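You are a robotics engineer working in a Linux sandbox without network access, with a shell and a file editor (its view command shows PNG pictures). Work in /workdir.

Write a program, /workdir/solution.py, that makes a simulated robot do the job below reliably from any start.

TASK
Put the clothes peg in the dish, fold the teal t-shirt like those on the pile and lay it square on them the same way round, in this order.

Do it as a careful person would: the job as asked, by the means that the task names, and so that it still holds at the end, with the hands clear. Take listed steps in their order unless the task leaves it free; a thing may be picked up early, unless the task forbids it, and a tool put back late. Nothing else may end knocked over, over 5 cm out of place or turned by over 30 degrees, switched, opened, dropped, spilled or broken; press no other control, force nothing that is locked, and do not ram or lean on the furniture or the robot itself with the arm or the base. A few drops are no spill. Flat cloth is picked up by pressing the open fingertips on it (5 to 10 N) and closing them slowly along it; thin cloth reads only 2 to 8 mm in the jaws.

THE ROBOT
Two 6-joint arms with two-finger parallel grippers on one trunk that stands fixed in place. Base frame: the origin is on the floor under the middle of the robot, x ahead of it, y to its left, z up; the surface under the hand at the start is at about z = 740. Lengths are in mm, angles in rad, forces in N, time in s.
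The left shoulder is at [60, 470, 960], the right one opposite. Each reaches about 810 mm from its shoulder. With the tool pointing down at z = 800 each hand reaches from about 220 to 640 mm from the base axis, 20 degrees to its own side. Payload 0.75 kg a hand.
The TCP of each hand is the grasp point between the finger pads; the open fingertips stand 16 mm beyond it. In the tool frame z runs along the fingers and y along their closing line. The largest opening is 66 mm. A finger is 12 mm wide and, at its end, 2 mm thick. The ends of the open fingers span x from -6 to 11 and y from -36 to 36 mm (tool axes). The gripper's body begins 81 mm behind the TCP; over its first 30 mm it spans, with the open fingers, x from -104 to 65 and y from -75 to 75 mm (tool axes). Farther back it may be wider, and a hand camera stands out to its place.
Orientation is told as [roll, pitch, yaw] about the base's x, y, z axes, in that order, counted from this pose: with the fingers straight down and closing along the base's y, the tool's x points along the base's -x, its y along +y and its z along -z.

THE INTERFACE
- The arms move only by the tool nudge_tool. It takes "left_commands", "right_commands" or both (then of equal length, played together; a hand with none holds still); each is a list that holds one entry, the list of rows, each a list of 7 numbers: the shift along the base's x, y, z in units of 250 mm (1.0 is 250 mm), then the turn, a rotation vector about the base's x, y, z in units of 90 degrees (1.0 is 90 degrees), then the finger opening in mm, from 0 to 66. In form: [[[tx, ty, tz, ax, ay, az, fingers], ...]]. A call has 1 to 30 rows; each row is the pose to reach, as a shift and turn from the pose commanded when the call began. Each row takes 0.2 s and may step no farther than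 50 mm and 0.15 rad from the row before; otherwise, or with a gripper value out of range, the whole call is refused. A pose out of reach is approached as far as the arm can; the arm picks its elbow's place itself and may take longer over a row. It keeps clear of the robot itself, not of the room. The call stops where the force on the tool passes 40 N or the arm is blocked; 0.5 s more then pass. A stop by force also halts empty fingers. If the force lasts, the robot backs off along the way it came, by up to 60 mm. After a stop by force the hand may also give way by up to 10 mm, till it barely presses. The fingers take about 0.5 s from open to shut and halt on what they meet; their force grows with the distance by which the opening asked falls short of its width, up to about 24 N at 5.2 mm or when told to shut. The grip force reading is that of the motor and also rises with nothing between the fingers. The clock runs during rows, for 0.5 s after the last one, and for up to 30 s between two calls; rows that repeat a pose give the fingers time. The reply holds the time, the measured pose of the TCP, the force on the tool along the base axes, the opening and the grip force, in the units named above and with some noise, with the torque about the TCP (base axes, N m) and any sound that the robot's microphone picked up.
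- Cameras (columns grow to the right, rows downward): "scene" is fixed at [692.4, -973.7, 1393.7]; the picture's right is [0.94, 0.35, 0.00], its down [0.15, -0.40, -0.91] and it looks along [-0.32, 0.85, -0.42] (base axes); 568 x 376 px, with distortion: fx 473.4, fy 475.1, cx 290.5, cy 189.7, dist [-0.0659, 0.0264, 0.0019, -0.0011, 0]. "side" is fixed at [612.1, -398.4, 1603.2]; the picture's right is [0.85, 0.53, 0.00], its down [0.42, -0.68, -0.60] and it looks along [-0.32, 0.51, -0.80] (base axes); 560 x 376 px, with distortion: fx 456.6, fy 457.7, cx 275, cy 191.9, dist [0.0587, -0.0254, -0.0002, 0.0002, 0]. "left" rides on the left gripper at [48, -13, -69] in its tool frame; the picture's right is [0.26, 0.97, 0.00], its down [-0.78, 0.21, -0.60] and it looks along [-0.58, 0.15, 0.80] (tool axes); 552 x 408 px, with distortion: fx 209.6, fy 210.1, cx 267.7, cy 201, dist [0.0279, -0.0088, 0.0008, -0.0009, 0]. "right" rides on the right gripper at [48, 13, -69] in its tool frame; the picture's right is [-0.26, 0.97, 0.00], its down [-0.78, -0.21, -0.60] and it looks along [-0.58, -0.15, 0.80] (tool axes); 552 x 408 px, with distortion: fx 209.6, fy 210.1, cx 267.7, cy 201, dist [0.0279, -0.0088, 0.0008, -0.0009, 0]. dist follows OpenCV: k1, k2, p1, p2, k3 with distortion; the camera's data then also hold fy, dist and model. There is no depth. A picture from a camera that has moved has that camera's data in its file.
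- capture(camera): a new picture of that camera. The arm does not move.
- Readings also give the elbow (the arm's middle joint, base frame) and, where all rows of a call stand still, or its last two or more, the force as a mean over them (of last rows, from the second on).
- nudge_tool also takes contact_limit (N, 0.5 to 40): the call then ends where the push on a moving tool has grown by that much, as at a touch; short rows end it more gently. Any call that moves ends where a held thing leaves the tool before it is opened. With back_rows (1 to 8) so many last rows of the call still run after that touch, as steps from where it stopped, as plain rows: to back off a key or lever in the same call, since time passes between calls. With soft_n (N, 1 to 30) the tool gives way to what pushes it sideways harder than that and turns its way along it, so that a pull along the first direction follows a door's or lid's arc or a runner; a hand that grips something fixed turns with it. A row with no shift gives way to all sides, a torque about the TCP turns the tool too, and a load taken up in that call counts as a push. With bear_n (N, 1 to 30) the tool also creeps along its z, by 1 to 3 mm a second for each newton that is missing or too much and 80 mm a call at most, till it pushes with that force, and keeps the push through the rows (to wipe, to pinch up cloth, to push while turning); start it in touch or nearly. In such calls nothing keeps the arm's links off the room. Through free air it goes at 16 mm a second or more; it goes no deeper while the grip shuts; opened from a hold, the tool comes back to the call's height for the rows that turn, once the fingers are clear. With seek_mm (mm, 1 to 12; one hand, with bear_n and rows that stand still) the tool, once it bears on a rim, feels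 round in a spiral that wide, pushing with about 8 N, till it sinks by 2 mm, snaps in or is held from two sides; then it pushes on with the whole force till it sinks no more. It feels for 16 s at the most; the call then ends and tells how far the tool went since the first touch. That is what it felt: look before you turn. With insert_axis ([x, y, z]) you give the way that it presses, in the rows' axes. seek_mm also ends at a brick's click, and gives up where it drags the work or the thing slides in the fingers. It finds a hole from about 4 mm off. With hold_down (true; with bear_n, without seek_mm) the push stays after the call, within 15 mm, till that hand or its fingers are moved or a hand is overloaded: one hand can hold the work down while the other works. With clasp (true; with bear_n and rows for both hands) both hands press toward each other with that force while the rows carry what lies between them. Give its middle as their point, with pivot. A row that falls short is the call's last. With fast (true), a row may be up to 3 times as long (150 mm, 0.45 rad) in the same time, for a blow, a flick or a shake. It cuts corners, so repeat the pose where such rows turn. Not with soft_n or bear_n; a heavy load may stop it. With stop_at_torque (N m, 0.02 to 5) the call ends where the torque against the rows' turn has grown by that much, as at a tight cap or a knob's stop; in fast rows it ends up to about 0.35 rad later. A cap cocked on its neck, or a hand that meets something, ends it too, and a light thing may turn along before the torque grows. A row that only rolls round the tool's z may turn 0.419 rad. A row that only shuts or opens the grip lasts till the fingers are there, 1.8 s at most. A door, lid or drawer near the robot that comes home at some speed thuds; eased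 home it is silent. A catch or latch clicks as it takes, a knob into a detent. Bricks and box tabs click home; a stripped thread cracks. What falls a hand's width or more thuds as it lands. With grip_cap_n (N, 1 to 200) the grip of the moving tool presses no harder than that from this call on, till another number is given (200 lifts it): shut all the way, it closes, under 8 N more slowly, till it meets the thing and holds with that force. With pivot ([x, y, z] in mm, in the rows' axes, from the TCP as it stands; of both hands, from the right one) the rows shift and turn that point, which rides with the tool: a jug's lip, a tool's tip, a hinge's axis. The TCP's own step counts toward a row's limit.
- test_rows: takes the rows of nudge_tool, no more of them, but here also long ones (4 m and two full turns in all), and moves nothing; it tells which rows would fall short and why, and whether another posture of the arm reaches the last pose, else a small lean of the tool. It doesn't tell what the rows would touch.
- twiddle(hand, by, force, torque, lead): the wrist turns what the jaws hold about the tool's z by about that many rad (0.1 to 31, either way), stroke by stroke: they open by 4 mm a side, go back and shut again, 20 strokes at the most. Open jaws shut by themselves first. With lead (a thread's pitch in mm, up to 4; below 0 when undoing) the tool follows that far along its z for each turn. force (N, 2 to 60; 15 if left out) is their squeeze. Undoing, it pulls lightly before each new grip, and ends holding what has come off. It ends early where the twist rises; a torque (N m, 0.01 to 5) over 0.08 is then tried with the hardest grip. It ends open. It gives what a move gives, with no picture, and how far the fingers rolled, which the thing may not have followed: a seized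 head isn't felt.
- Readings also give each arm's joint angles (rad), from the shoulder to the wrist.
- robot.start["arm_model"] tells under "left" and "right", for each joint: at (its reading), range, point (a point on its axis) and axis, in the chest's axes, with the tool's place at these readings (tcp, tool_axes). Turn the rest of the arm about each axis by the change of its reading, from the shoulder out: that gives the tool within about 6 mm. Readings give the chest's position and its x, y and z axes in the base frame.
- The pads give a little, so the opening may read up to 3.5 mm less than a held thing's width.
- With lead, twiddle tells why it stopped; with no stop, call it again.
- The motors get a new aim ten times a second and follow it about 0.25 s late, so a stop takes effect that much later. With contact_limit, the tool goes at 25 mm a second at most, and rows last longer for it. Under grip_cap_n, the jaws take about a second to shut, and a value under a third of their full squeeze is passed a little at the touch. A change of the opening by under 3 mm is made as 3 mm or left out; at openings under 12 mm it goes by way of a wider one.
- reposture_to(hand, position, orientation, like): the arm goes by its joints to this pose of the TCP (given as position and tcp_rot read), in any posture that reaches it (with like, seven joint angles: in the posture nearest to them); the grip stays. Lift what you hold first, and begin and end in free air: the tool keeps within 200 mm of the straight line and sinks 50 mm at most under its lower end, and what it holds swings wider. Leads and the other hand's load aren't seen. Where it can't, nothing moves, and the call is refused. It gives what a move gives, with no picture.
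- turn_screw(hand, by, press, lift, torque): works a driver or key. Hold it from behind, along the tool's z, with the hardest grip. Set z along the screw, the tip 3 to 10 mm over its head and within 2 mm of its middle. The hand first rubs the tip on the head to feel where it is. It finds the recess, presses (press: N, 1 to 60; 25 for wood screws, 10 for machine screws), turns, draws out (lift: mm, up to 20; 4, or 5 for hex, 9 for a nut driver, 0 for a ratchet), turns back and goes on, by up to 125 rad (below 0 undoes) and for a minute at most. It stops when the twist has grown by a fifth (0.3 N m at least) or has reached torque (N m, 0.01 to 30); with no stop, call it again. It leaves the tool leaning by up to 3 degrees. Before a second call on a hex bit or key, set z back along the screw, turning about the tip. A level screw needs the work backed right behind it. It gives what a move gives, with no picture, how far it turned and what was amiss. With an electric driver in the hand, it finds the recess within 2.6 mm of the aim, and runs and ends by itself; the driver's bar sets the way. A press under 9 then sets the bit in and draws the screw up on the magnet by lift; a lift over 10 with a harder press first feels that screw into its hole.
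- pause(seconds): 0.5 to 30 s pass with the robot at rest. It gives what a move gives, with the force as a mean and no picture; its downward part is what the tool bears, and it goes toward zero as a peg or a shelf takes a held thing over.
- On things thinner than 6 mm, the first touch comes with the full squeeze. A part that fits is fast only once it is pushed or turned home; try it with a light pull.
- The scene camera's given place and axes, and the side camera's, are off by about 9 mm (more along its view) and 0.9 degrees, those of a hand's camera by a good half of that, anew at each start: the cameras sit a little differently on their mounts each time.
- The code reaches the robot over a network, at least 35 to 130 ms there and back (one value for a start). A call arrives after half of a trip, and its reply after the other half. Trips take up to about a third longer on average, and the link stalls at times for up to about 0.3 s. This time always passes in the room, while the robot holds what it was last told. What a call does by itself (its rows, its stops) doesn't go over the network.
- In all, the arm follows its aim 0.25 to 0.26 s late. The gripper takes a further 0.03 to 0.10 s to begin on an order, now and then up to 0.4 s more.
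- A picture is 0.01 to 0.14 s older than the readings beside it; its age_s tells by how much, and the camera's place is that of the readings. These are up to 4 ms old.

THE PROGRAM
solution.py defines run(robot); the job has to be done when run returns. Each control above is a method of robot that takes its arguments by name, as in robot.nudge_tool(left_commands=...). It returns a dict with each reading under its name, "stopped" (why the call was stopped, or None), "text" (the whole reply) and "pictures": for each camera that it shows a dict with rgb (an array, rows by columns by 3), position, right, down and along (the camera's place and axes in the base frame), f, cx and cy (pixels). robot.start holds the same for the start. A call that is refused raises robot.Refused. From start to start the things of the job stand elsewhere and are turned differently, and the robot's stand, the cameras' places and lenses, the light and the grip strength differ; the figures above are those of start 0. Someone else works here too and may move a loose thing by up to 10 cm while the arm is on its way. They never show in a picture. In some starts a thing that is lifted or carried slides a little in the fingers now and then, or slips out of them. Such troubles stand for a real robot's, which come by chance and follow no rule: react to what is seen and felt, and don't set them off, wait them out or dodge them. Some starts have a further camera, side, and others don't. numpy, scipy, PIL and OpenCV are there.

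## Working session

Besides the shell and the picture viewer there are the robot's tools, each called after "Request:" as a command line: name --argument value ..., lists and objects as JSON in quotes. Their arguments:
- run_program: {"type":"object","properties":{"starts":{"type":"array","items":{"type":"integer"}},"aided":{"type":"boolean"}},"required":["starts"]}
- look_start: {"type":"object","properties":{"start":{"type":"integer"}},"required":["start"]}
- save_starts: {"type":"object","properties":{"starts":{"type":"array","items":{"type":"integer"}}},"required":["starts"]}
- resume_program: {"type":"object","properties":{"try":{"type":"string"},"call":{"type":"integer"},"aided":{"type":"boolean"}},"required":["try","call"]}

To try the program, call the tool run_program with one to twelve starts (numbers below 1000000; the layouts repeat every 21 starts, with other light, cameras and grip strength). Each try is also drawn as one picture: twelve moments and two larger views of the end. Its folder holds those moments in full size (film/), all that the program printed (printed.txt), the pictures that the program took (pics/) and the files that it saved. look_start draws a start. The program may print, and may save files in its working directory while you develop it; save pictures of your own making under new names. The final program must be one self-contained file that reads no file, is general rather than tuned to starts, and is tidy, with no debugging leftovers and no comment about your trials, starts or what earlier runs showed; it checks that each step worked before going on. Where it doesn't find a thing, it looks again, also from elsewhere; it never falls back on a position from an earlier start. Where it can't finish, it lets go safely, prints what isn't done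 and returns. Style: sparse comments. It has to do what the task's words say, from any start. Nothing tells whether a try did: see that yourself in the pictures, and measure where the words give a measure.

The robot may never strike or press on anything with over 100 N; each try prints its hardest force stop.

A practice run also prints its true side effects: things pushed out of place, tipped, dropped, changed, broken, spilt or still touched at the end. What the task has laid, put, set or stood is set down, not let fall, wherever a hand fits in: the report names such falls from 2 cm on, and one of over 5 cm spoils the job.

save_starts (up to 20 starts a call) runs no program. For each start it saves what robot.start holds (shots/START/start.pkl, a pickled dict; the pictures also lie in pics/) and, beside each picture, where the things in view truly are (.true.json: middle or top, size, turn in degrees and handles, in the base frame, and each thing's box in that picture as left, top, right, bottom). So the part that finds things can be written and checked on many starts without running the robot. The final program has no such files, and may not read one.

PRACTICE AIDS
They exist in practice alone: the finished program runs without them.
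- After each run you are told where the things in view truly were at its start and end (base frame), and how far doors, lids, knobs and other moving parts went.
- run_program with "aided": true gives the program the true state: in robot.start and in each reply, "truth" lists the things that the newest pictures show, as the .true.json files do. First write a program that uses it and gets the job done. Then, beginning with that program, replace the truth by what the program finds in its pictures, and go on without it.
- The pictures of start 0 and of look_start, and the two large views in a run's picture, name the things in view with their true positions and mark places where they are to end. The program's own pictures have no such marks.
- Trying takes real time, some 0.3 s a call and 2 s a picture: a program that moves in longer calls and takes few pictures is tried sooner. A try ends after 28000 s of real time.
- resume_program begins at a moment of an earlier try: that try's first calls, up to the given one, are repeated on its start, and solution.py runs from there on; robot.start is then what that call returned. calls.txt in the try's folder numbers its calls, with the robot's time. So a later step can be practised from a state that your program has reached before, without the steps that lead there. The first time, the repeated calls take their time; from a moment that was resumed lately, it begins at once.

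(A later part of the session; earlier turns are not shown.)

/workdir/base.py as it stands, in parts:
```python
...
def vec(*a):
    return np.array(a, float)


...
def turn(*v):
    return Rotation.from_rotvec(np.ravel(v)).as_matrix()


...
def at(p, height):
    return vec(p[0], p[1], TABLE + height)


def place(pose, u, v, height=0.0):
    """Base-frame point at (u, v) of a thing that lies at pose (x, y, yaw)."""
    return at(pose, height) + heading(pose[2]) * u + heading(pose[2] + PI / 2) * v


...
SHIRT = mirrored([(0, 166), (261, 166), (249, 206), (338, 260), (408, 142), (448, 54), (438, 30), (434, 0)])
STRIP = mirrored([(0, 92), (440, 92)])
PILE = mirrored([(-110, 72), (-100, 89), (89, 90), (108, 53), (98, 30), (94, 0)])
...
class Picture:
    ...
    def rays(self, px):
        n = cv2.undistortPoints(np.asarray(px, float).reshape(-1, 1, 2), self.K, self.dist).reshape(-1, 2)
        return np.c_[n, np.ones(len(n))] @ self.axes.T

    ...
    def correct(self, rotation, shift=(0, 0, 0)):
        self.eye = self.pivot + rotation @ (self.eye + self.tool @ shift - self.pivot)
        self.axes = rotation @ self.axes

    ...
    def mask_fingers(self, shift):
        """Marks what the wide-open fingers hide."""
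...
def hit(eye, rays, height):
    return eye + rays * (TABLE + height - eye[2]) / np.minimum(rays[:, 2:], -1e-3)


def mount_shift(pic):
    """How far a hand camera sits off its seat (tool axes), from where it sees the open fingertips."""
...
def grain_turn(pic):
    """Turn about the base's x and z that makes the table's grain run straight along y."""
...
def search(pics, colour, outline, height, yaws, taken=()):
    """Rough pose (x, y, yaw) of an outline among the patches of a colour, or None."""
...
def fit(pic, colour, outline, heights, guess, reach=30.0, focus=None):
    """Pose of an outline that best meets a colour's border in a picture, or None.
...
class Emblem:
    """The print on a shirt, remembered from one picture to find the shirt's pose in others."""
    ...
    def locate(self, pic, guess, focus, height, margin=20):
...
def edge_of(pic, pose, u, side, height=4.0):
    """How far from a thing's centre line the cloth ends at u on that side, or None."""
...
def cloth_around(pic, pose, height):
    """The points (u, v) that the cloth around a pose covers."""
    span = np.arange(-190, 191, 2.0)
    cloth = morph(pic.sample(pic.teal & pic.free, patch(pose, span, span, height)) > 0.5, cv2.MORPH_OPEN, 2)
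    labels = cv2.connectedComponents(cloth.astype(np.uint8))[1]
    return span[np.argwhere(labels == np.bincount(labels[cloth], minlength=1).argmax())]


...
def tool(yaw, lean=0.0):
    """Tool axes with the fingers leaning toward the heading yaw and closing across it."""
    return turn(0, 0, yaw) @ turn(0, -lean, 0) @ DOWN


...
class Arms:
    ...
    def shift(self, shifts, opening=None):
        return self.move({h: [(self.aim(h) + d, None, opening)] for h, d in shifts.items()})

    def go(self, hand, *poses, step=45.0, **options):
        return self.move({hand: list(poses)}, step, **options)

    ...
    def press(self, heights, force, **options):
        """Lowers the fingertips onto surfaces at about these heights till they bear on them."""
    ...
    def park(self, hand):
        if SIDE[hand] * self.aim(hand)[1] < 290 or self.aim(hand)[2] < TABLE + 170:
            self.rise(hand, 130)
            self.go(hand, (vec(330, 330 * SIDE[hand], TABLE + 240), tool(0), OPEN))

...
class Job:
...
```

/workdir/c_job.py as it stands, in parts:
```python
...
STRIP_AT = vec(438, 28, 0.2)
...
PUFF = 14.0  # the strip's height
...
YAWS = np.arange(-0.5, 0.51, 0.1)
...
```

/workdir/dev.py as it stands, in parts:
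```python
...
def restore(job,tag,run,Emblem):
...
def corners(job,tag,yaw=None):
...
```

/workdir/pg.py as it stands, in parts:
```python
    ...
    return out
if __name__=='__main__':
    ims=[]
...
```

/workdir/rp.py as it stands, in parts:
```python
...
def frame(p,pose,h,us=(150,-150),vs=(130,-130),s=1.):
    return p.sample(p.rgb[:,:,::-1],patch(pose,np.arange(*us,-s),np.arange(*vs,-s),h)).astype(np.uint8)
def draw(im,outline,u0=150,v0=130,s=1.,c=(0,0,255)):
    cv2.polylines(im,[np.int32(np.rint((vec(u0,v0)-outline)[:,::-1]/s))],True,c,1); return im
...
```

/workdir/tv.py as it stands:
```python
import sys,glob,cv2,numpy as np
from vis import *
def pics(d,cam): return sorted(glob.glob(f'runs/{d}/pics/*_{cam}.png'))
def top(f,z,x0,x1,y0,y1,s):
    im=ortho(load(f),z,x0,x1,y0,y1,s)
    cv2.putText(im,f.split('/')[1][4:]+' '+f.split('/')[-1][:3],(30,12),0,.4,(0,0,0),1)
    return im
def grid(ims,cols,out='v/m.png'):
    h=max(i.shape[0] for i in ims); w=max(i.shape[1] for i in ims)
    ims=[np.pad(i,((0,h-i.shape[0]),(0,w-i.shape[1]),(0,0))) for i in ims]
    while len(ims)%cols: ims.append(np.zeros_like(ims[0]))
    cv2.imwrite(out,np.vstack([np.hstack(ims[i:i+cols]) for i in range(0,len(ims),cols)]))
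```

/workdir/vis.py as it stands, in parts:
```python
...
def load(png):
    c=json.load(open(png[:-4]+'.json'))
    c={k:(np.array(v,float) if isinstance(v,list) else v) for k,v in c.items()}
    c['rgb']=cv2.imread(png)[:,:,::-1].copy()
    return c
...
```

View /workdir/v/m.png

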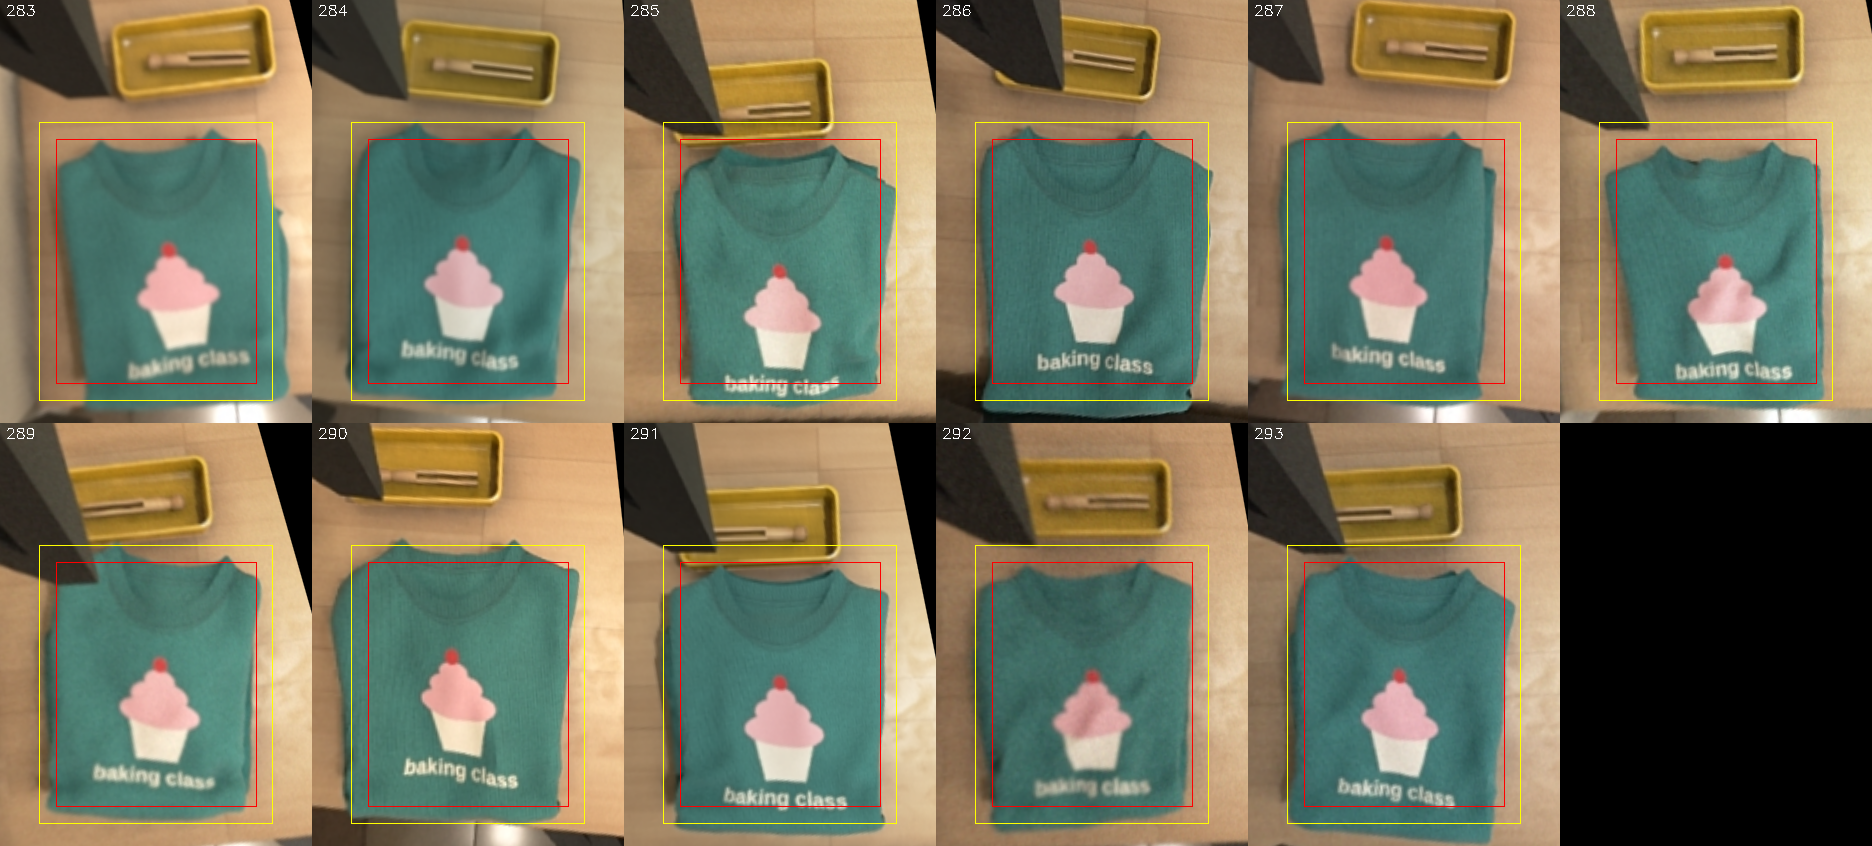

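```bash
cd /workdir && python3 - <<'E'
import glob,cv2,numpy as np
from tv import grid
A=[]
for k in (284,286,290,293,273,278):
    r='044' if k>282 else '043'
    fs=sorted(glob.glob(f'runs/{r}_start{k}/pics/*_left.png'))
    im=cv2.imread(fs[-2]); cv2.putText(im,f'{k} {fs[-2][-12:]}',(5,15),0,.5,(255,255,255),1); A.append(im)
grid(A,3,'v/m.png')
E
```

```text
(no output)
```

View /workdir/v/m.png

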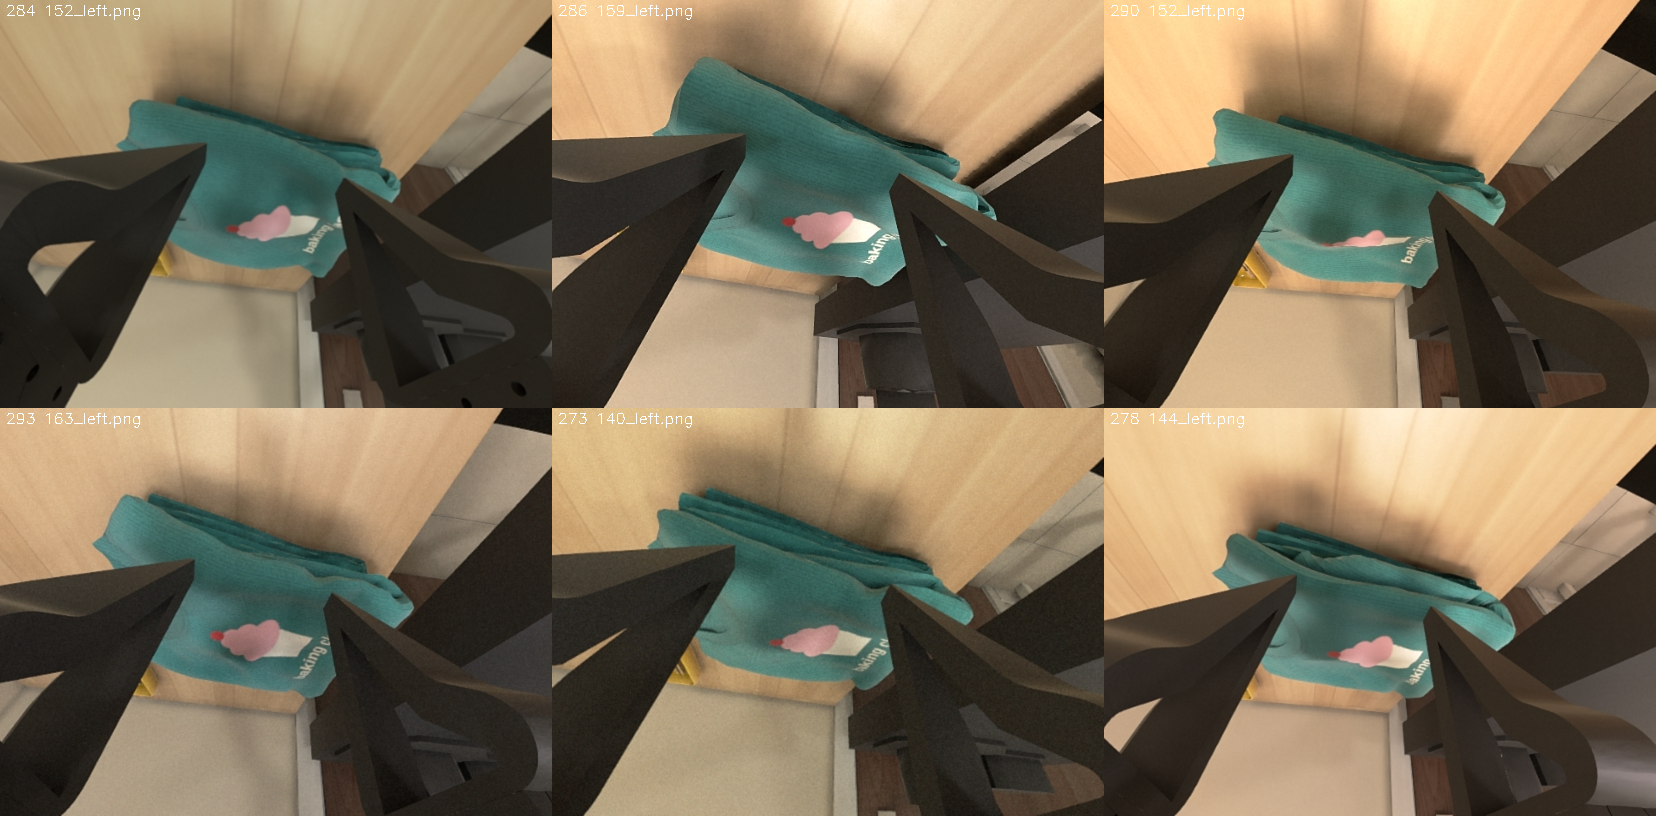

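```bash
cd /workdir && sed -n 68,126p c_vis2.py; python3 - <<'E'
import glob,json
for f in sorted(glob.glob('/workdir/runs/044_start290/pics/*.json')):
    d=json.load(open(f)); print(f.split('/')[-1],[round(x) for x in d['position']],[round(x,2) for x in d['along']])
E
```

```text
    return np.abs(vs[taken.mean(0) > 0.3]).min(initial=40)


class Emblem:
    """The print on a shirt, remembered from one picture to find the shirt's pose in others."""

    def __init__(self, pic, pose, us, height):
        self.us, self.vs = np.arange(*us, 2.0), np.arange(-66, 67, 2.0)
        self.ink, self.seen = self.read(pic, pose, self.us, self.vs, height)

    @staticmethod
    def read(pic, pose, us, vs, height):
        r, g, _ = np.moveaxis(blur(pic.rgb, 0.7), -1, 0)
        plain = np.median((r / (g + 8))[pic.teal]) if pic.teal.any() else 0.4
        ink = np.clip((r / (g + 8) - plain) / (1 - plain) * 1.4 - 0.2, 0, 1)
        points = patch(pose, us, vs, height)
        seen = pic.sample(pic.free & (g > 0.2 * pic.light), points)
        return blur(pic.sample(ink, points) * seen, 1.2), seen

    def locate(self, pic, guess, focus, height, margin=20):
        us, vs = (a[0] + 2.0 * np.arange(-margin, len(a) + margin) for a in (self.us, self.vs))
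        u, v = local(guess, focus)
        weight = np.float32(self.seen / (1 + ((self.us[:, None] - u) ** 2 + (self.vs - v) ** 2) / 70 ** 2))
        best = (0.55, None)
        for yaw in np.arange(-0.15, 0.151, 0.015):
            pose = vec(*place((*focus[:2], guess[2] + yaw), -u, -v)[:2], guess[2] + yaw)
            ink, seen = self.read(pic, pose, us, vs, height)
            both, theirs, mine = (cv2.matchTemplate(a, b * weight, cv2.TM_CCORR) for a, b in
                                  ((ink, self.ink), (ink * ink, np.float32(1)), (seen, self.ink ** 2)))
            score = both / np.sqrt(np.abs(theirs * mine) + 1)
            i, j = np.unravel_index(score.argmax(), score.shape)
            if score[i, j] > best[0]:
                best = (score[i, j], vec(*place(pose, 2 * (i - margin), 2 * (j - margin))[:2], pose[2]))
        pic.score = best[0]  # dev
        return best[1]


def edge_of(pic, pose, u, side, height=4.0):
    """How far from a thing's centre line the cloth ends at u on that side, or None."""
    vs = np.arange(56, 170.0)
    points = patch(pose, u + np.arange(-24, 25, 4.0), side * vs, height)
    bare = (pic.sample(pic.warm & pic.free, points) > 0.5) & (pic.sample(pic.teal, points) < 0.5)
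    cloth = pic.sample(pic.teal & pic.free, points) > 0.5
    found = [vs[i] - 1 for i, row in zip(bare.argmax(1), cloth) if row[max(i - 8, 0):i].any()]
    return np.median(found) if len(found) > 3 else None


def cloth_around(pic, pose, height):
    """The points (u, v) that the cloth around a pose covers."""
    span = np.arange(-190, 191, 2.0)
    cloth = morph(pic.sample(pic.teal & pic.free, patch(pose, span, span, height)) > 0.5, cv2.MORPH_OPEN, 2)
    labels = cv2.connectedComponents(cloth.astype(np.uint8))[1]
    return span[np.argwhere(labels == np.bincount(labels[cloth], minlength=1).argmax())]


def extent(pic, pose, height):
    """Where the cloth around a pose ends: [[near, right], [far, left]]."""
    points = cloth_around(pic, pose, height)
    return np.array([points.min(0), points.max(0)])
000_left.json [343, 298, 1112] [0.56, 0.16, -0.81]
000_right.json [240, 2, 1127] [0.57, -0.17, -0.8]
000_scene.json [280, -678, 1256] [-0.01, 0.88, -0.47]
000_side.json [699, -1189, 1817] [-0.23, 0.78, -0.58]
004_left.json [371, 44, 878] [0.16, -0.9, -0.4]
015_left.json [616, 486, 971] [-0.02, -0.59, -0.81]
024_left.json [537, 536, 916] [0.06, -0.59, -0.81]
026_left.json [535, 577, 936] [0.05, -0.59, -0.81]
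031_left.json [555, 86, 1111] [0.04, 0.2, -0.98]
033_left.json [551, 172, 914] [0.79, 0.11, -0.61]
036_right.json [230, -18, 934] [0.58, -0.18, -0.79]
049_right.json [194, 67, 929] [0.62, 0.0, -0.79]
069_left.json [460, 24, 1146] [-0.08, 0.34, -0.94]
072_left.json [400, 404, 1168] [-0.13, 0.4, -0.91]
075_left.json [348, 550, 947] [0.09, -0.43, -0.9]
093_left.json [399, 220, 1165] [-0.12, 0.43, -0.89]
096_left.json [275, 399, 933] [0.06, -0.87, -0.49]
099_right.json [258, 77, 924] [0.17, 0.82, -0.55]
103_left.json [383, 179, 876] [0.27, -0.8, -0.53]
105_right.json [452, -151, 876] [-0.08, 0.83, -0.56]
129_left.json [392, 218, 1185] [-0.13, 0.43, -0.89]
136_left.json [396, 216, 1178] [-0.15, 0.44, -0.89]
143_left.json [395, 217, 1178] [-0.15, 0.44, -0.89]
150_left.json [392, 219, 1184] [-0.13, 0.43, -0.89]
152_left.json [357, 46, 912] [-0.1, 0.79, -0.61]
168_left.json [404, 398, 1187] [-0.15, 0.4, -0.91]
```

```bash
cd /workdir && cat > fin2.py <<'E'
import sys,json
from rp import *
def pic(f,m):
    p=Picture(load(f),'left'); p.mask_fingers(m); p.correct(np.eye(3),m)
    for _ in range(2):
        r=grain_turn(p)
        if r is not None: p.correct(turn(r[0],0,r[1]))
    return p
def nn(a): return np.array(a,float)
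def analyse(r):
    fs=sorted(glob.glob(f'runs/{r}/pics/*_left.png')); J=[json.load(open(f[:-3]+'json')) for f in fs]
    m=mount_shift(Picture(load(fs[0]),'left')); m=np.zeros(3) if m is None else m
    ov=[(f,j) for f,j in zip(fs,J) if j['position'][2]>1080 and j['along'][2]<-.85 and j['along'][1]>.1]
    k=[i for i,(f,j) in enumerate(ov) if abs(j['position'][0]-460)<25 and abs(j['position'][1]-24)<65 and j['position'][2]>1130]
    p=pic(ov[k[0]-1][0],m); s=search([p],'teal',SHIRT,3,YAWS); s=fit(p,'teal',SHIRT,[3],s); em=Emblem(p,s,(170,370),4)
    p=pic(ov[k[-1]][0],m); g=vec(*place(STRIP_AT,-216,0)[:2],STRIP_AT[2]); st=em.locate(p,g,at(STRIP_AT,0),PUFF,40)
    E=nn([[edge_of(p,st,u,side) for side in (1,-1)] for u in (40,130,216,300,380)]).T
    out={'strip':E,'ims':[draw(frame(p,st,4,(470,-20),(140,-140),1.5),STRIP,470,140,1.5)],'pk':[]}
    for f,j in ov[k[-1]+1:]:
        p=pic(f,m); pl=search([p],'teal',PILE,30,YAWS)
        if j['position'][2]<1174 or pl is None: continue
        c=hit(p.eye,p.rays(np.array([[268.,120.]])),50)[0] if 0 else None
        top=em.locate(p,vec(*place(pl,-330,0)[:2],pl[2]),at(pl,0),62,25)
        if top is None: continue
        P=cloth_around(p,vec(*place(top,330,0)[:2],top[2]),52)
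        W=[(P[abs(P[:,0]-u)<8][:,1].max(),-P[abs(P[:,0]-u)<8][:,1].min()) for u in (-85,-40,10,65)]
        P2=cloth_around(p,vec(*place(top,330,0)[:2],top[2]),72)
        out['pk'].append((nn(W).T,P2[:,0].min(),P[:,0].max()))
    return out
if __name__=='__main__':
    S=[];A=[];K=[]
    for r in sys.argv[1:]:
        try: o=analyse(r)
        except Exception as e: print(r,'fail',repr(e)); continue
        f=lambda a:' '.join('%3.0f'%x for x in a)
        a,b=o['pk'][0],o['pk'][-1]
        print(r[-3:],'strip L',f(o['strip'][0]),'R',f(o['strip'][1]),'|first L',f(a[0][0]),'R',f(a[0][1]),'|n',len(o['pk']),'last L',f(b[0][0]),'R',f(b[0][1]),'u',b[1],b[2])
        S.append(o['strip']); A+=o['ims']; K.append((a[0],b[0]))
    print(np.nanmean(S,0).round(),np.nanstd(S,0).round(),np.nanmean(K,0).round(),np.nanstd(K,0).round(),sep='\n')
    grid(A,11,'v/m.png')
E
python3 fin2.py $(ls runs | grep -E '^04[34]')
```

```text
273 strip L nan  88  87  87 nan R  91  93  93  90  92 |first L  90  90  88  90 R  86  90  94  96 |n 2 last L  90  88  88  88 R  88  92  96  98 u -140.0 104.0
274 strip L  93  90  90  90 nan R  87  86  84  82  81 |first L  90  92  94  94 R  86  88  94  96 |n 2 last L  92  92  94  94 R  84  88  94  96 u -132.0 92.0
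275 strip L nan  92  87  86 nan R  84  83  86  85  86 |first L  92  90  92  90 R  82  84  88  92 |n 2 last L  88  88  92  90 R  84  88  90  94 u -136.0 96.0
276 strip L  90  88  87  85 nan R  92  95  96  97  98 |first L  84  86  92  92 R  94  96 102 100 |n 3 last L  84  86  90  88 R  92  96 100  98 u -128.0 96.0
277 strip L nan  87  88  92 nan R  91  88  87  83  81 |first L  98  98  98 100 R  76  84  88  92 |n 3 last L  96  98  98  98 R  78  86  86 100 u -128.0 112.0
278 strip L  97  94  90  85 nan R  81  88  91  92  96 |first L  96  92  92  92 R  90  96  98  98 |n 2 last L  94  92  92  92 R  92  98  98 100 u -138.0 108.0
279 strip L  93  90  89  89 nan R  84  86  85  83  82 |first L  92  90  94  94 R  82  84  86  88 |n 2 last L  92  90  94  90 R  84  88  94  96 u -130.0 106.0
280 strip L  83  84  86  89 nan R  90  88  87  84  81 |first L  88  88  88  88 R  76  82  84  86 |n 2 last L  88  88  88  88 R  84  86  90  92 u -118.0 112.0
281 strip L nan  89  89  90  91 R  84  84  85  86  88 |first L  96  96  96  96 R  82  86  92  98 |n 4 last L  98  96  98  98 R  86  88  92  98 u -124.0 108.0
282 strip L  84  84  82  84 nan R  97  91  85  82  82 |first L  94  98 102 106 R  80  82  84  84 |n 2 last L  82  80  80  84 R  84  88  92  94 u -124.0 102.0
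283 strip L  98  92  89  87  90 R  83  85  84  84  85 |first L  96  94  88  84 R  88  98 102 100 |n 2 last L  94  90  84  82 R  88 100 104 104 u -140.0 106.0
284 strip L nan  87  92  91 nan R  99  93  91  89  90 |first L 100 102 102  98 R  82  88  92  96 |n 3 last L 100 100 100  98 R  84  90  92  98 u -130.0 104.0
285 strip L  93  91  86  87 nan R  82  88  94  95  99 |first L  94 102 106 112 R  82  80  86  86 |n 2 last L  80  84  90  92 R  86  90  94 102 u -116.0 108.0
286 strip L nan  91  89  88  90 R  83  87  93  95  99 |first L  90  90  96 100 R  94  98 104 104 |n 4 last L  92  94  96  96 R  90  92 100 104 u -132.0 114.0
287 strip L  86  85  84  88 nan R  90  86  86  82  82 |first L  92  92  92  92 R  76  80  84  86 |n 2 last L  88  90  94  94 R  84  86  90  92 u -122.0 116.0
288 strip L  90  88  88  91 nan R  98  89  84  75  73 |first L  84  86  90  92 R  82  86  96 102 |n 3 last L  84  86  94 102 R  82  84  86  86 u -128.0 100.0
289 strip L nan  88  89  90 nan R  79  81  83  84  86 |first L  92  98 104  98 R  76  74  76  86 |n 2 last L  94 100 104  98 R  82  80  78  80 u -120.0 114.0
290 strip L 109  99  93  87  87 R  73  80  91  96 102 |first L 106 100 102 104 R  86  94 104 114 |n 5 last L 100 100 102 100 R  88  96 102 114 u -134.0 110.0
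044_start291 fail IndexError('list index out of range')
292 strip L  99  92  87  85 nan R  75  77  85  89  97 |first L  94  92  92  90 R  72  82  92 102 |n 3 last L  92  98 102  98 R  78  82  86  90 u -114.0 110.0
293 strip L  91  88  88  87  89 R  86  90  93  93  98 |first L  92  94 102  96 R  86  90  96  94 |n 4 last L  94  92  98  92 R  86  90  90  96 u -128.0 110.0
[[93. 89. 88. 88. 89.]
 [86. 87. 88. 87. 89.]]
[[7. 3. 2. 2. 1.]
 [7. 4. 4. 6. 8.]]
[[[93. 94. 96. 95.]
  [83. 87. 92. 95.]]

 [[91. 92. 94. 93.]
  [85. 89. 93. 97.]]]
[[[5. 5. 6. 6.]
  [6. 6. 7. 7.]]

 [[5. 6. 6. 5.]
  [4. 5. 6. 7.]]]
```

View /workdir/v/m.png

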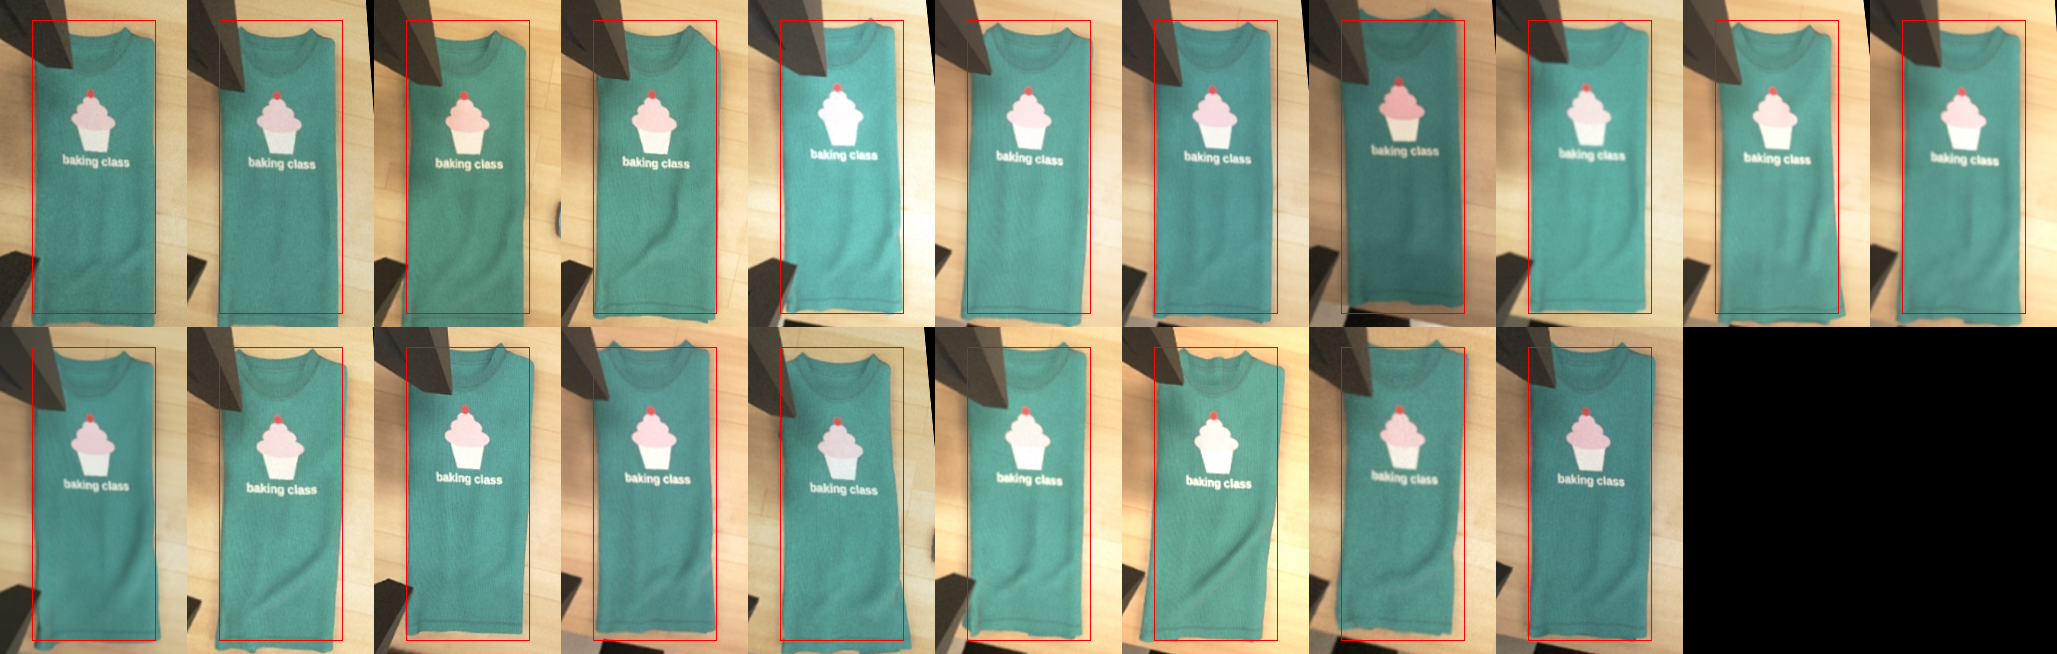

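```bash
cd /workdir && grep -n "def " c_job_v16.bak c_job_v21.bak c_job_v26.bak c_job_v29.bak c_job_v34.bak | grep -iE "flat|iron|smooth|press|pat|tidy|tamp"; head -c 600 exp14.py; echo; for f in exp{7,8,9,10,11,12,13}.py; do echo "== $f"; grep -iE "def |#" $f | head -5; done; grep -h "^    C \(laid\|end\)" runs/03[4-9]*/notes.txt runs/04*/notes.txt | awk '{print $2,$4}' | sort | uniq -c | awk '{printf "%s:%s×%s ", $2,$3,$1}'
```

```text
c_job_v21.bak:429:    def pat(self, side):
c_job_v26.bak:464:    def pat(self, side):
c_job_v29.bak:489:    def pat(self, side):
c_job_v34.bak:493:    def pat(self, side):

def run(robot):
    job = Job(robot); arms = job.arms
    arms.park("left"); arms.go("right", (vec(300,-180,860), tool(0), OPEN))
    shown=set()
    for x in (165,195,225,255):
        out=[]
        for yaw in (0,0.8,1.5,-0.8,-1.5):
            for tilt in np.arange(0,1.01,0.1):
                R=turn(0,tilt,0)@tool(yaw); tcp0,R0=arms.command["right"]
                rows=[np.r_[(vec(x,-180,z)-R@TIP-tcp0)/250, rotvec(R@R0.T)/(PI/2), 40].tolist() for z in (815,735)]
                r=robot.test_rows(right_commands=[rows]); t=r["text"]
                k=re.sub(r"[-\d.]+","N",t)[:60]
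         
== exp7.py
def run(robot):
    def two(v,h):
    def seq(*ks):
    def two(c,a,h):
== exp8.py
def run(robot):
== exp9.py
def pinch2(self, grips, height, force, width):
def run(robot):
== exp10.py
def run(robot):
== exp11.py
def stroke(self, way, force, v=35):
    def spot(angle, height):
def run(robot):
== exp12.py
def run(robot):
== exp13.py
def run(robot):
end:815×1 end:816×1 end:817×1 end:818×3 end:819×1 end:820×1 end:821×5 end:822×1 end:824×1 end:825×1 laid:815×1 laid:816×1 laid:818×3 laid:819×1 laid:820×1 laid:821×3 laid:822×4 laid:823×3 laid:825×2 
```

```bash
cd /workdir && python3 - <<'E'
import glob,cv2,numpy as np
from tv import grid
A=[]
for k in (185,187,212,220,230,251):
    im=cv2.imread(f'runs/042_start{k}/snap_laid.png')
    from base import *
    m=(im[:,:,1].astype(int)>im[:,:,2]+15)&(im[:,:,0].astype(int)>im[:,:,2]+8)
    m=cv2.morphologyEx(m.astype(np.uint8),cv2.MORPH_OPEN,np.ones((3,3)))
    n,l,s,c=cv2.connectedComponentsWithStats(m); i=1+s[1:,4].argmax(); x,y=map(int,c[i])
    im=np.pad(im,((100,100),(100,100),(0,0)))[y+100-50:y+150,x+100-70:x+170]
    A.append(cv2.resize(im,None,fx=3.5,fy=3.5,interpolation=cv2.INTER_CUBIC))
grid(A,3,'v/m.png')
E
```

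```text
(no output)
```

View /workdir/v/m.png

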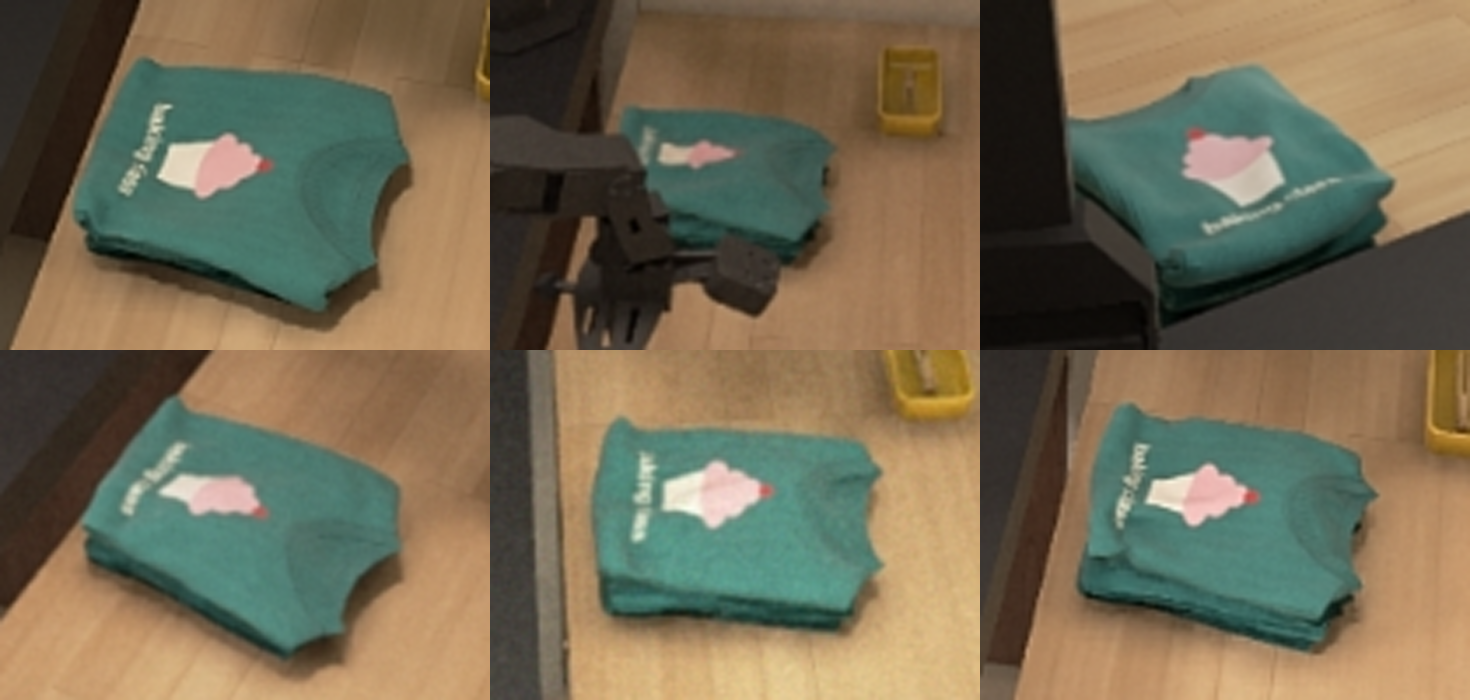

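```bash
cd /workdir && grep -h SAVED runs/042_start{251,187}/notes.txt; cat exp12.py | head -20; cat mk.py; grep -n "^1[12][0-9]" runs/042_start251/calls.txt | head -30 | cut -c1-80
```

```text
    SAVED pinched after call 103
    SAVED laid after call 119
    SAVED pinched after call 102
    SAVED laid after call 118

def run(robot):
    job = Job(robot); dev.restore(job, 'laid', '029', Emblem)
    job.arms.last = robot.pause(seconds=0.5)
    job.return_pile(); dev.corners(job, 'end')
from per import *
from tv import *
from scipy.optimize import least_squares
import copy,json
def moved(p,x,c=None):
    q=copy.copy(p); Q=rv(x[:3]); c=p.pos if c is None else c
    q.R=Q@p.R; q.pos=c+Q@(p.pos-c)+x[3:6]; return q
def anchor(p,x0,y0,c=None,sig=(.015,9),Q=None):
    r=p.ray(rim(p)); poly=SHIRT+[x0,y0]
    x=np.zeros(6)
    for s in (30,12,5,2,1):
        d=pdist(moved(p,x,c).ground(r,743)[:,:2],poly); k=np.abs(d)<s*3
        def f(x):
            e=[pdist(moved(p,x,c).ground(r[k],743)[:,:2],poly)/3,x[:3]/sig[0],x[3:]/sig[1]]
            if Q is not None: e.append(Rot.from_matrix(rv(x[:3])@Q.T).as_rotvec()[[0,2]]/.002)
            return np.concatenate(e)
        x=least_squares(f,x,loss='soft_l1',f_scale=max(s/3,1),x_scale=[.003]*3+[1]*3).x
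    return moved(p,x,c),x,np.std(d[k]),k.sum()
if __name__=='__main__':
    X,Y=np.meshgrid(np.arange(180,860.),np.arange(-450,650.),indexing='ij')
    S=np.zeros(X.shape);N=S.copy(); pts=[]
    fs=[(f'shots/{k}/pics/000_side.png',[]) for k in range(20)]+[(pics(f'007_start{s}','side')[0],pics(f'007_start{s}','side')[2:]) for s in (0,31,57,76,88,108,131,155)]
    for f,more in fs:
        k=int(f.split('/')[1].split('start')[-1])%21
        t=[t for t in json.load(open(f'shots/{k}/pics/000_side.true.json'))['things'] if t['name']=='teal t-shirt'][0]
        x0,y0=t['neck'][0]-434,t['neck'][1]
        p=Pic(load(f)); q,x,sd,n=anchor(p,x0,y0,Q=level(p))
        print(k,np.degrees(x[:3]).round(1),x[3:].round(),round(sd,1),n,end=' | ')
        pts.append(q.ground(q.ray(rim(q)),743)[:,:2]-[x0,y0])
        if sd>1.6 or n<300: continue
        uv=np.nan_to_num(q.project(np.stack([X+x0-237,Y+y0-90,X*0+740],-1)),nan=-9).astype(np.float32)
        for g in [f]+more:
            q.rgb=load(g)['rgb']; hp,m=grain(q)
            w=cv2.remap(m.astype(np.float32),uv[...,0],uv[...,1],1)
            S+=w*cv2.remap(hp,uv[...,0],uv[...,1],cv2.INTER_CUBIC); N+=w
    M=S/(N+.5); np.save('map.npy',M)
    im=cv2.cvtColor(np.clip(128+M[::-1,::-1]*5000,0,255).astype(np.uint8),cv2.COLOR_GRAY2BGR)
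    for u,v in np.vstack(pts)[::3]:
        if -50<u<600 and abs(v)<300: im[int(859-237-u),int(649-90-v)]=(0,0,255)
    cv2.polylines(im,[np.int32([(649-90-v,859-237-u) for u,v in SHIRT])],True,(0,255,0),1)
    cv2.imwrite('v/m.png',im)
110:110 185.4 s nudge_tool
111:111 186.4 s nudge_tool
112:112 187.4 s nudge_tool
113:113 188.1 s nudge_tool
114:114 189.9 s nudge_tool
115:115 191.4 s nudge_tool
116:116 194.4 s nudge_tool
117:117 199.5 s nudge_tool
118:118 199.6 s capture
119:119 200.2 s capture
120:120 202.3 s nudge_tool
121:121 202.4 s capture
122:122 204.2 s nudge_tool
123:123 205.3 s nudge_tool
124:124 206.2 s nudge_tool
125:125 207.7 s nudge_tool
126:126 208.4 s nudge_tool
127:127 209.2 s nudge_tool
128:128 212.0 s nudge_tool
129:129 214.1 s nudge_tool
```

```bash
cd /workdir && cat > exp15.py <<'E'

def run(robot):
    job = Job(robot); dev.restore(job, 'laid', '042', Emblem)
    arms = job.arms; arms.last = robot.pause(seconds=0.5)
    pose = job.bare[0]
    dev.corners(job, 'laid')
    for v in (55, -55, 0):
        R = tool(pose[2])
        arms.go("left", (place(pose, -92, v, 140), R, 50), (place(pose, -92, v, 90), R, 50))
        arms.press({"left": 48}, 10)
        robot.pause(seconds=1); dev.N[0] += 1
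        arms.shift({"left": (0, 0, 90)})
        dev.corners(job, 'patted')
    arms.park("left"); dev.corners(job, 'end')
E
cat base.py exp15.py > solution.py
```

```text
(no output)
```

Request:
resume_program --try "042_start251" --call 119 --aided true

```text
start 251: the program ran to its end; ended at 222 s after 19 calls; force stops 0; side effects: class pile was pushed out of place; picture: runs/045_start251/film.png
truly, at the start (base frame, mm): clothes peg middle [230.0, -182.0, 748.0], turned 89.0 degrees; class dish top [545.0, 460.0, 745.0], turned -90.0 degrees; teal t-shirt middle [468.0, 90.0, 742.0], its own corners (two of the hem, then the upper outer ends) [[237.0, 257.0, 742.0], [237.0, -76.0, 742.0], [583.0, -162.0, 743.0], [583.0, 342.0, 743.0]], the middle of its top edge [671.0, 90.0, 742.0], 100% lying open; folded teal t-shirt middle [359.0, 443.0, 771.0], turned -92.0 degrees; folded teal t-shirt middle [357.0, 444.0, 750.0], turned -95.0 degrees; dish middle [545.0, 460.0, 755.0], turned -90.0 degrees; napkin middle [440.0, -330.0, 755.0], its own corners [[436.0, -238.0, 741.0], [396.0, -324.0, 741.0], [435.0, -487.0, 741.0], [569.0, -301.0, 741.0]], 31% lying open; flavour card middle [255.0, -410.0, 773.0], turned -90.0 degrees
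truly, at the end (base frame, mm): clothes peg middle [538.0, 460.0, 753.0], turned 90.0 degrees; class dish top [541.0, 460.0, 745.0], turned -90.0 degrees; teal t-shirt middle [334.0, 241.0, 796.0], its own corners (two of the hem, then the upper outer ends) [[422.0, 275.0, 792.0], [422.0, 247.0, 789.0], [396.0, 235.0, 791.0], [375.0, 175.0, 792.0]], the middle of its top edge [447.0, 236.0, 783.0], 27% lying open; folded teal t-shirt middle [347.0, 232.0, 771.0], turned -92.0 degrees; flavour card middle [255.0, -410.0, 773.0], turned -90.0 degrees; napkin middle [440.0, -330.0, 755.0], its own corners [[436.0, -238.0, 741.0], [396.0, -324.0, 741.0], [435.0, -487.0, 741.0], [569.0, -301.0, 741.0]], 31% lying open; folded teal t-shirt middle [348.0, 234.0, 750.0], turned -95.0 degrees; iced petit four middle [277.0, -530.0, 764.0], turned -96.0 degrees; dish middle [541.0, 460.0, 755.0], turned -90.0 degrees; iced petit four middle [277.0, -607.0, 763.0], turned -92.0 degrees; sample plate middle [277.0, -645.0, 743.0], turned -90.0 degrees; iced petit four middle [277.0, -684.0, 763.0], turned -86.0 degrees
truly, parts that move: door lever turns from 0 (shut) to 40 (open) degrees: -0 at the start, -0 to -0 on the way, -0 at the end
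```

```bash
cd /workdir && cp final_v43.py solution.py && cut -c1-170 runs/045_start251/notes.txt; cat runs/045_start251/printed.txt
```

```text
    C laid [[73,46,52],[74,18,49],[49,4.7,51],[30,-56,52],[101,6.5,43]] 825 [66,66] [[347,232,-2.0],[348,234,-5.0]]
    K laid [[85,-90],[97,90],[-109,81],[-101,-78]] [-12,8.6] 0.26
[2]  t=205 |l 255,286,846 lag=0,7,-16 F=-1,-0,2 gap=51.0
[3] press t=207 |l 255,285,789 lag=1,7,-18 F=-2,0,13 gap=50.0
[5]  t=210 |l 251,290,867 lag=4,2,-7 F=0,-0,-4 gap=50.0
    C patted [[73,46,52],[74,18,49],[49,4.7,51],[30,-56,52],[100,7.5,43]] 818 [50,66] [[347,232,-2.0],[348,234,-5.0]]
    K patted [[85,-90],[97,89],[-112,88],[-103,-76]] [-12,9.6] 0.26
[7]  t=211 |l 251,178,846 lag=0,5,-16 F=0,-0,2 gap=50.0
[8] press t=213 |l 252,175,790 lag=-0,7,-20 F=-1,0,15 gap=50.7
[10]  t=215 |l 249,182,864 lag=3,0,-5 F=-1,-1,-4 gap=50.0
    C patted [[73,46,52],[74,18,49],[49,4.7,51],[30,-56,52],[100,7.5,43]] 818 [50,66] [[347,232,-2.0],[348,234,-5.0]]
    K patted [[85,-90],[97,89],[-112,87],[-105,-74]] [-13,8.5] 0.26
[12]  t=217 |l 251,230,847 lag=3,8,-17 F=-0,-0,2 gap=50.0
[13] press t=218 |l 252,228,789 lag=1,10,-21 F=-2,2,16 gap=49.6
[15]  t=221 |l 250,235,864 lag=3,3,-6 F=0,1,-4 gap=50.0
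    C patted [[73,46,52],[74,18,49],[49,4.7,51],[30,-56,52],[100,7.5,43]] 818 [50,66] [[347,232,-2.0],[348,234,-5.0]]
    K patted [[86,-90],[97,89],[-116,85],[-109,-72]] [-13,8.5] 0.27
[17] park t=222 |l 327,323,985 lag=3,7,-5 F=-0,-1,-2 gap=66.0
    C end [[73,46,52],[74,18,49],[49,4.7,51],[30,-56,52],[100,7.5,43]] 818 [66,66] [[347,232,-2.0],[348,234,-5.0]]
    K end [[86,-90],[97,89],[-116,85],[-109,-72]] [-13,8.5] 0.27
```

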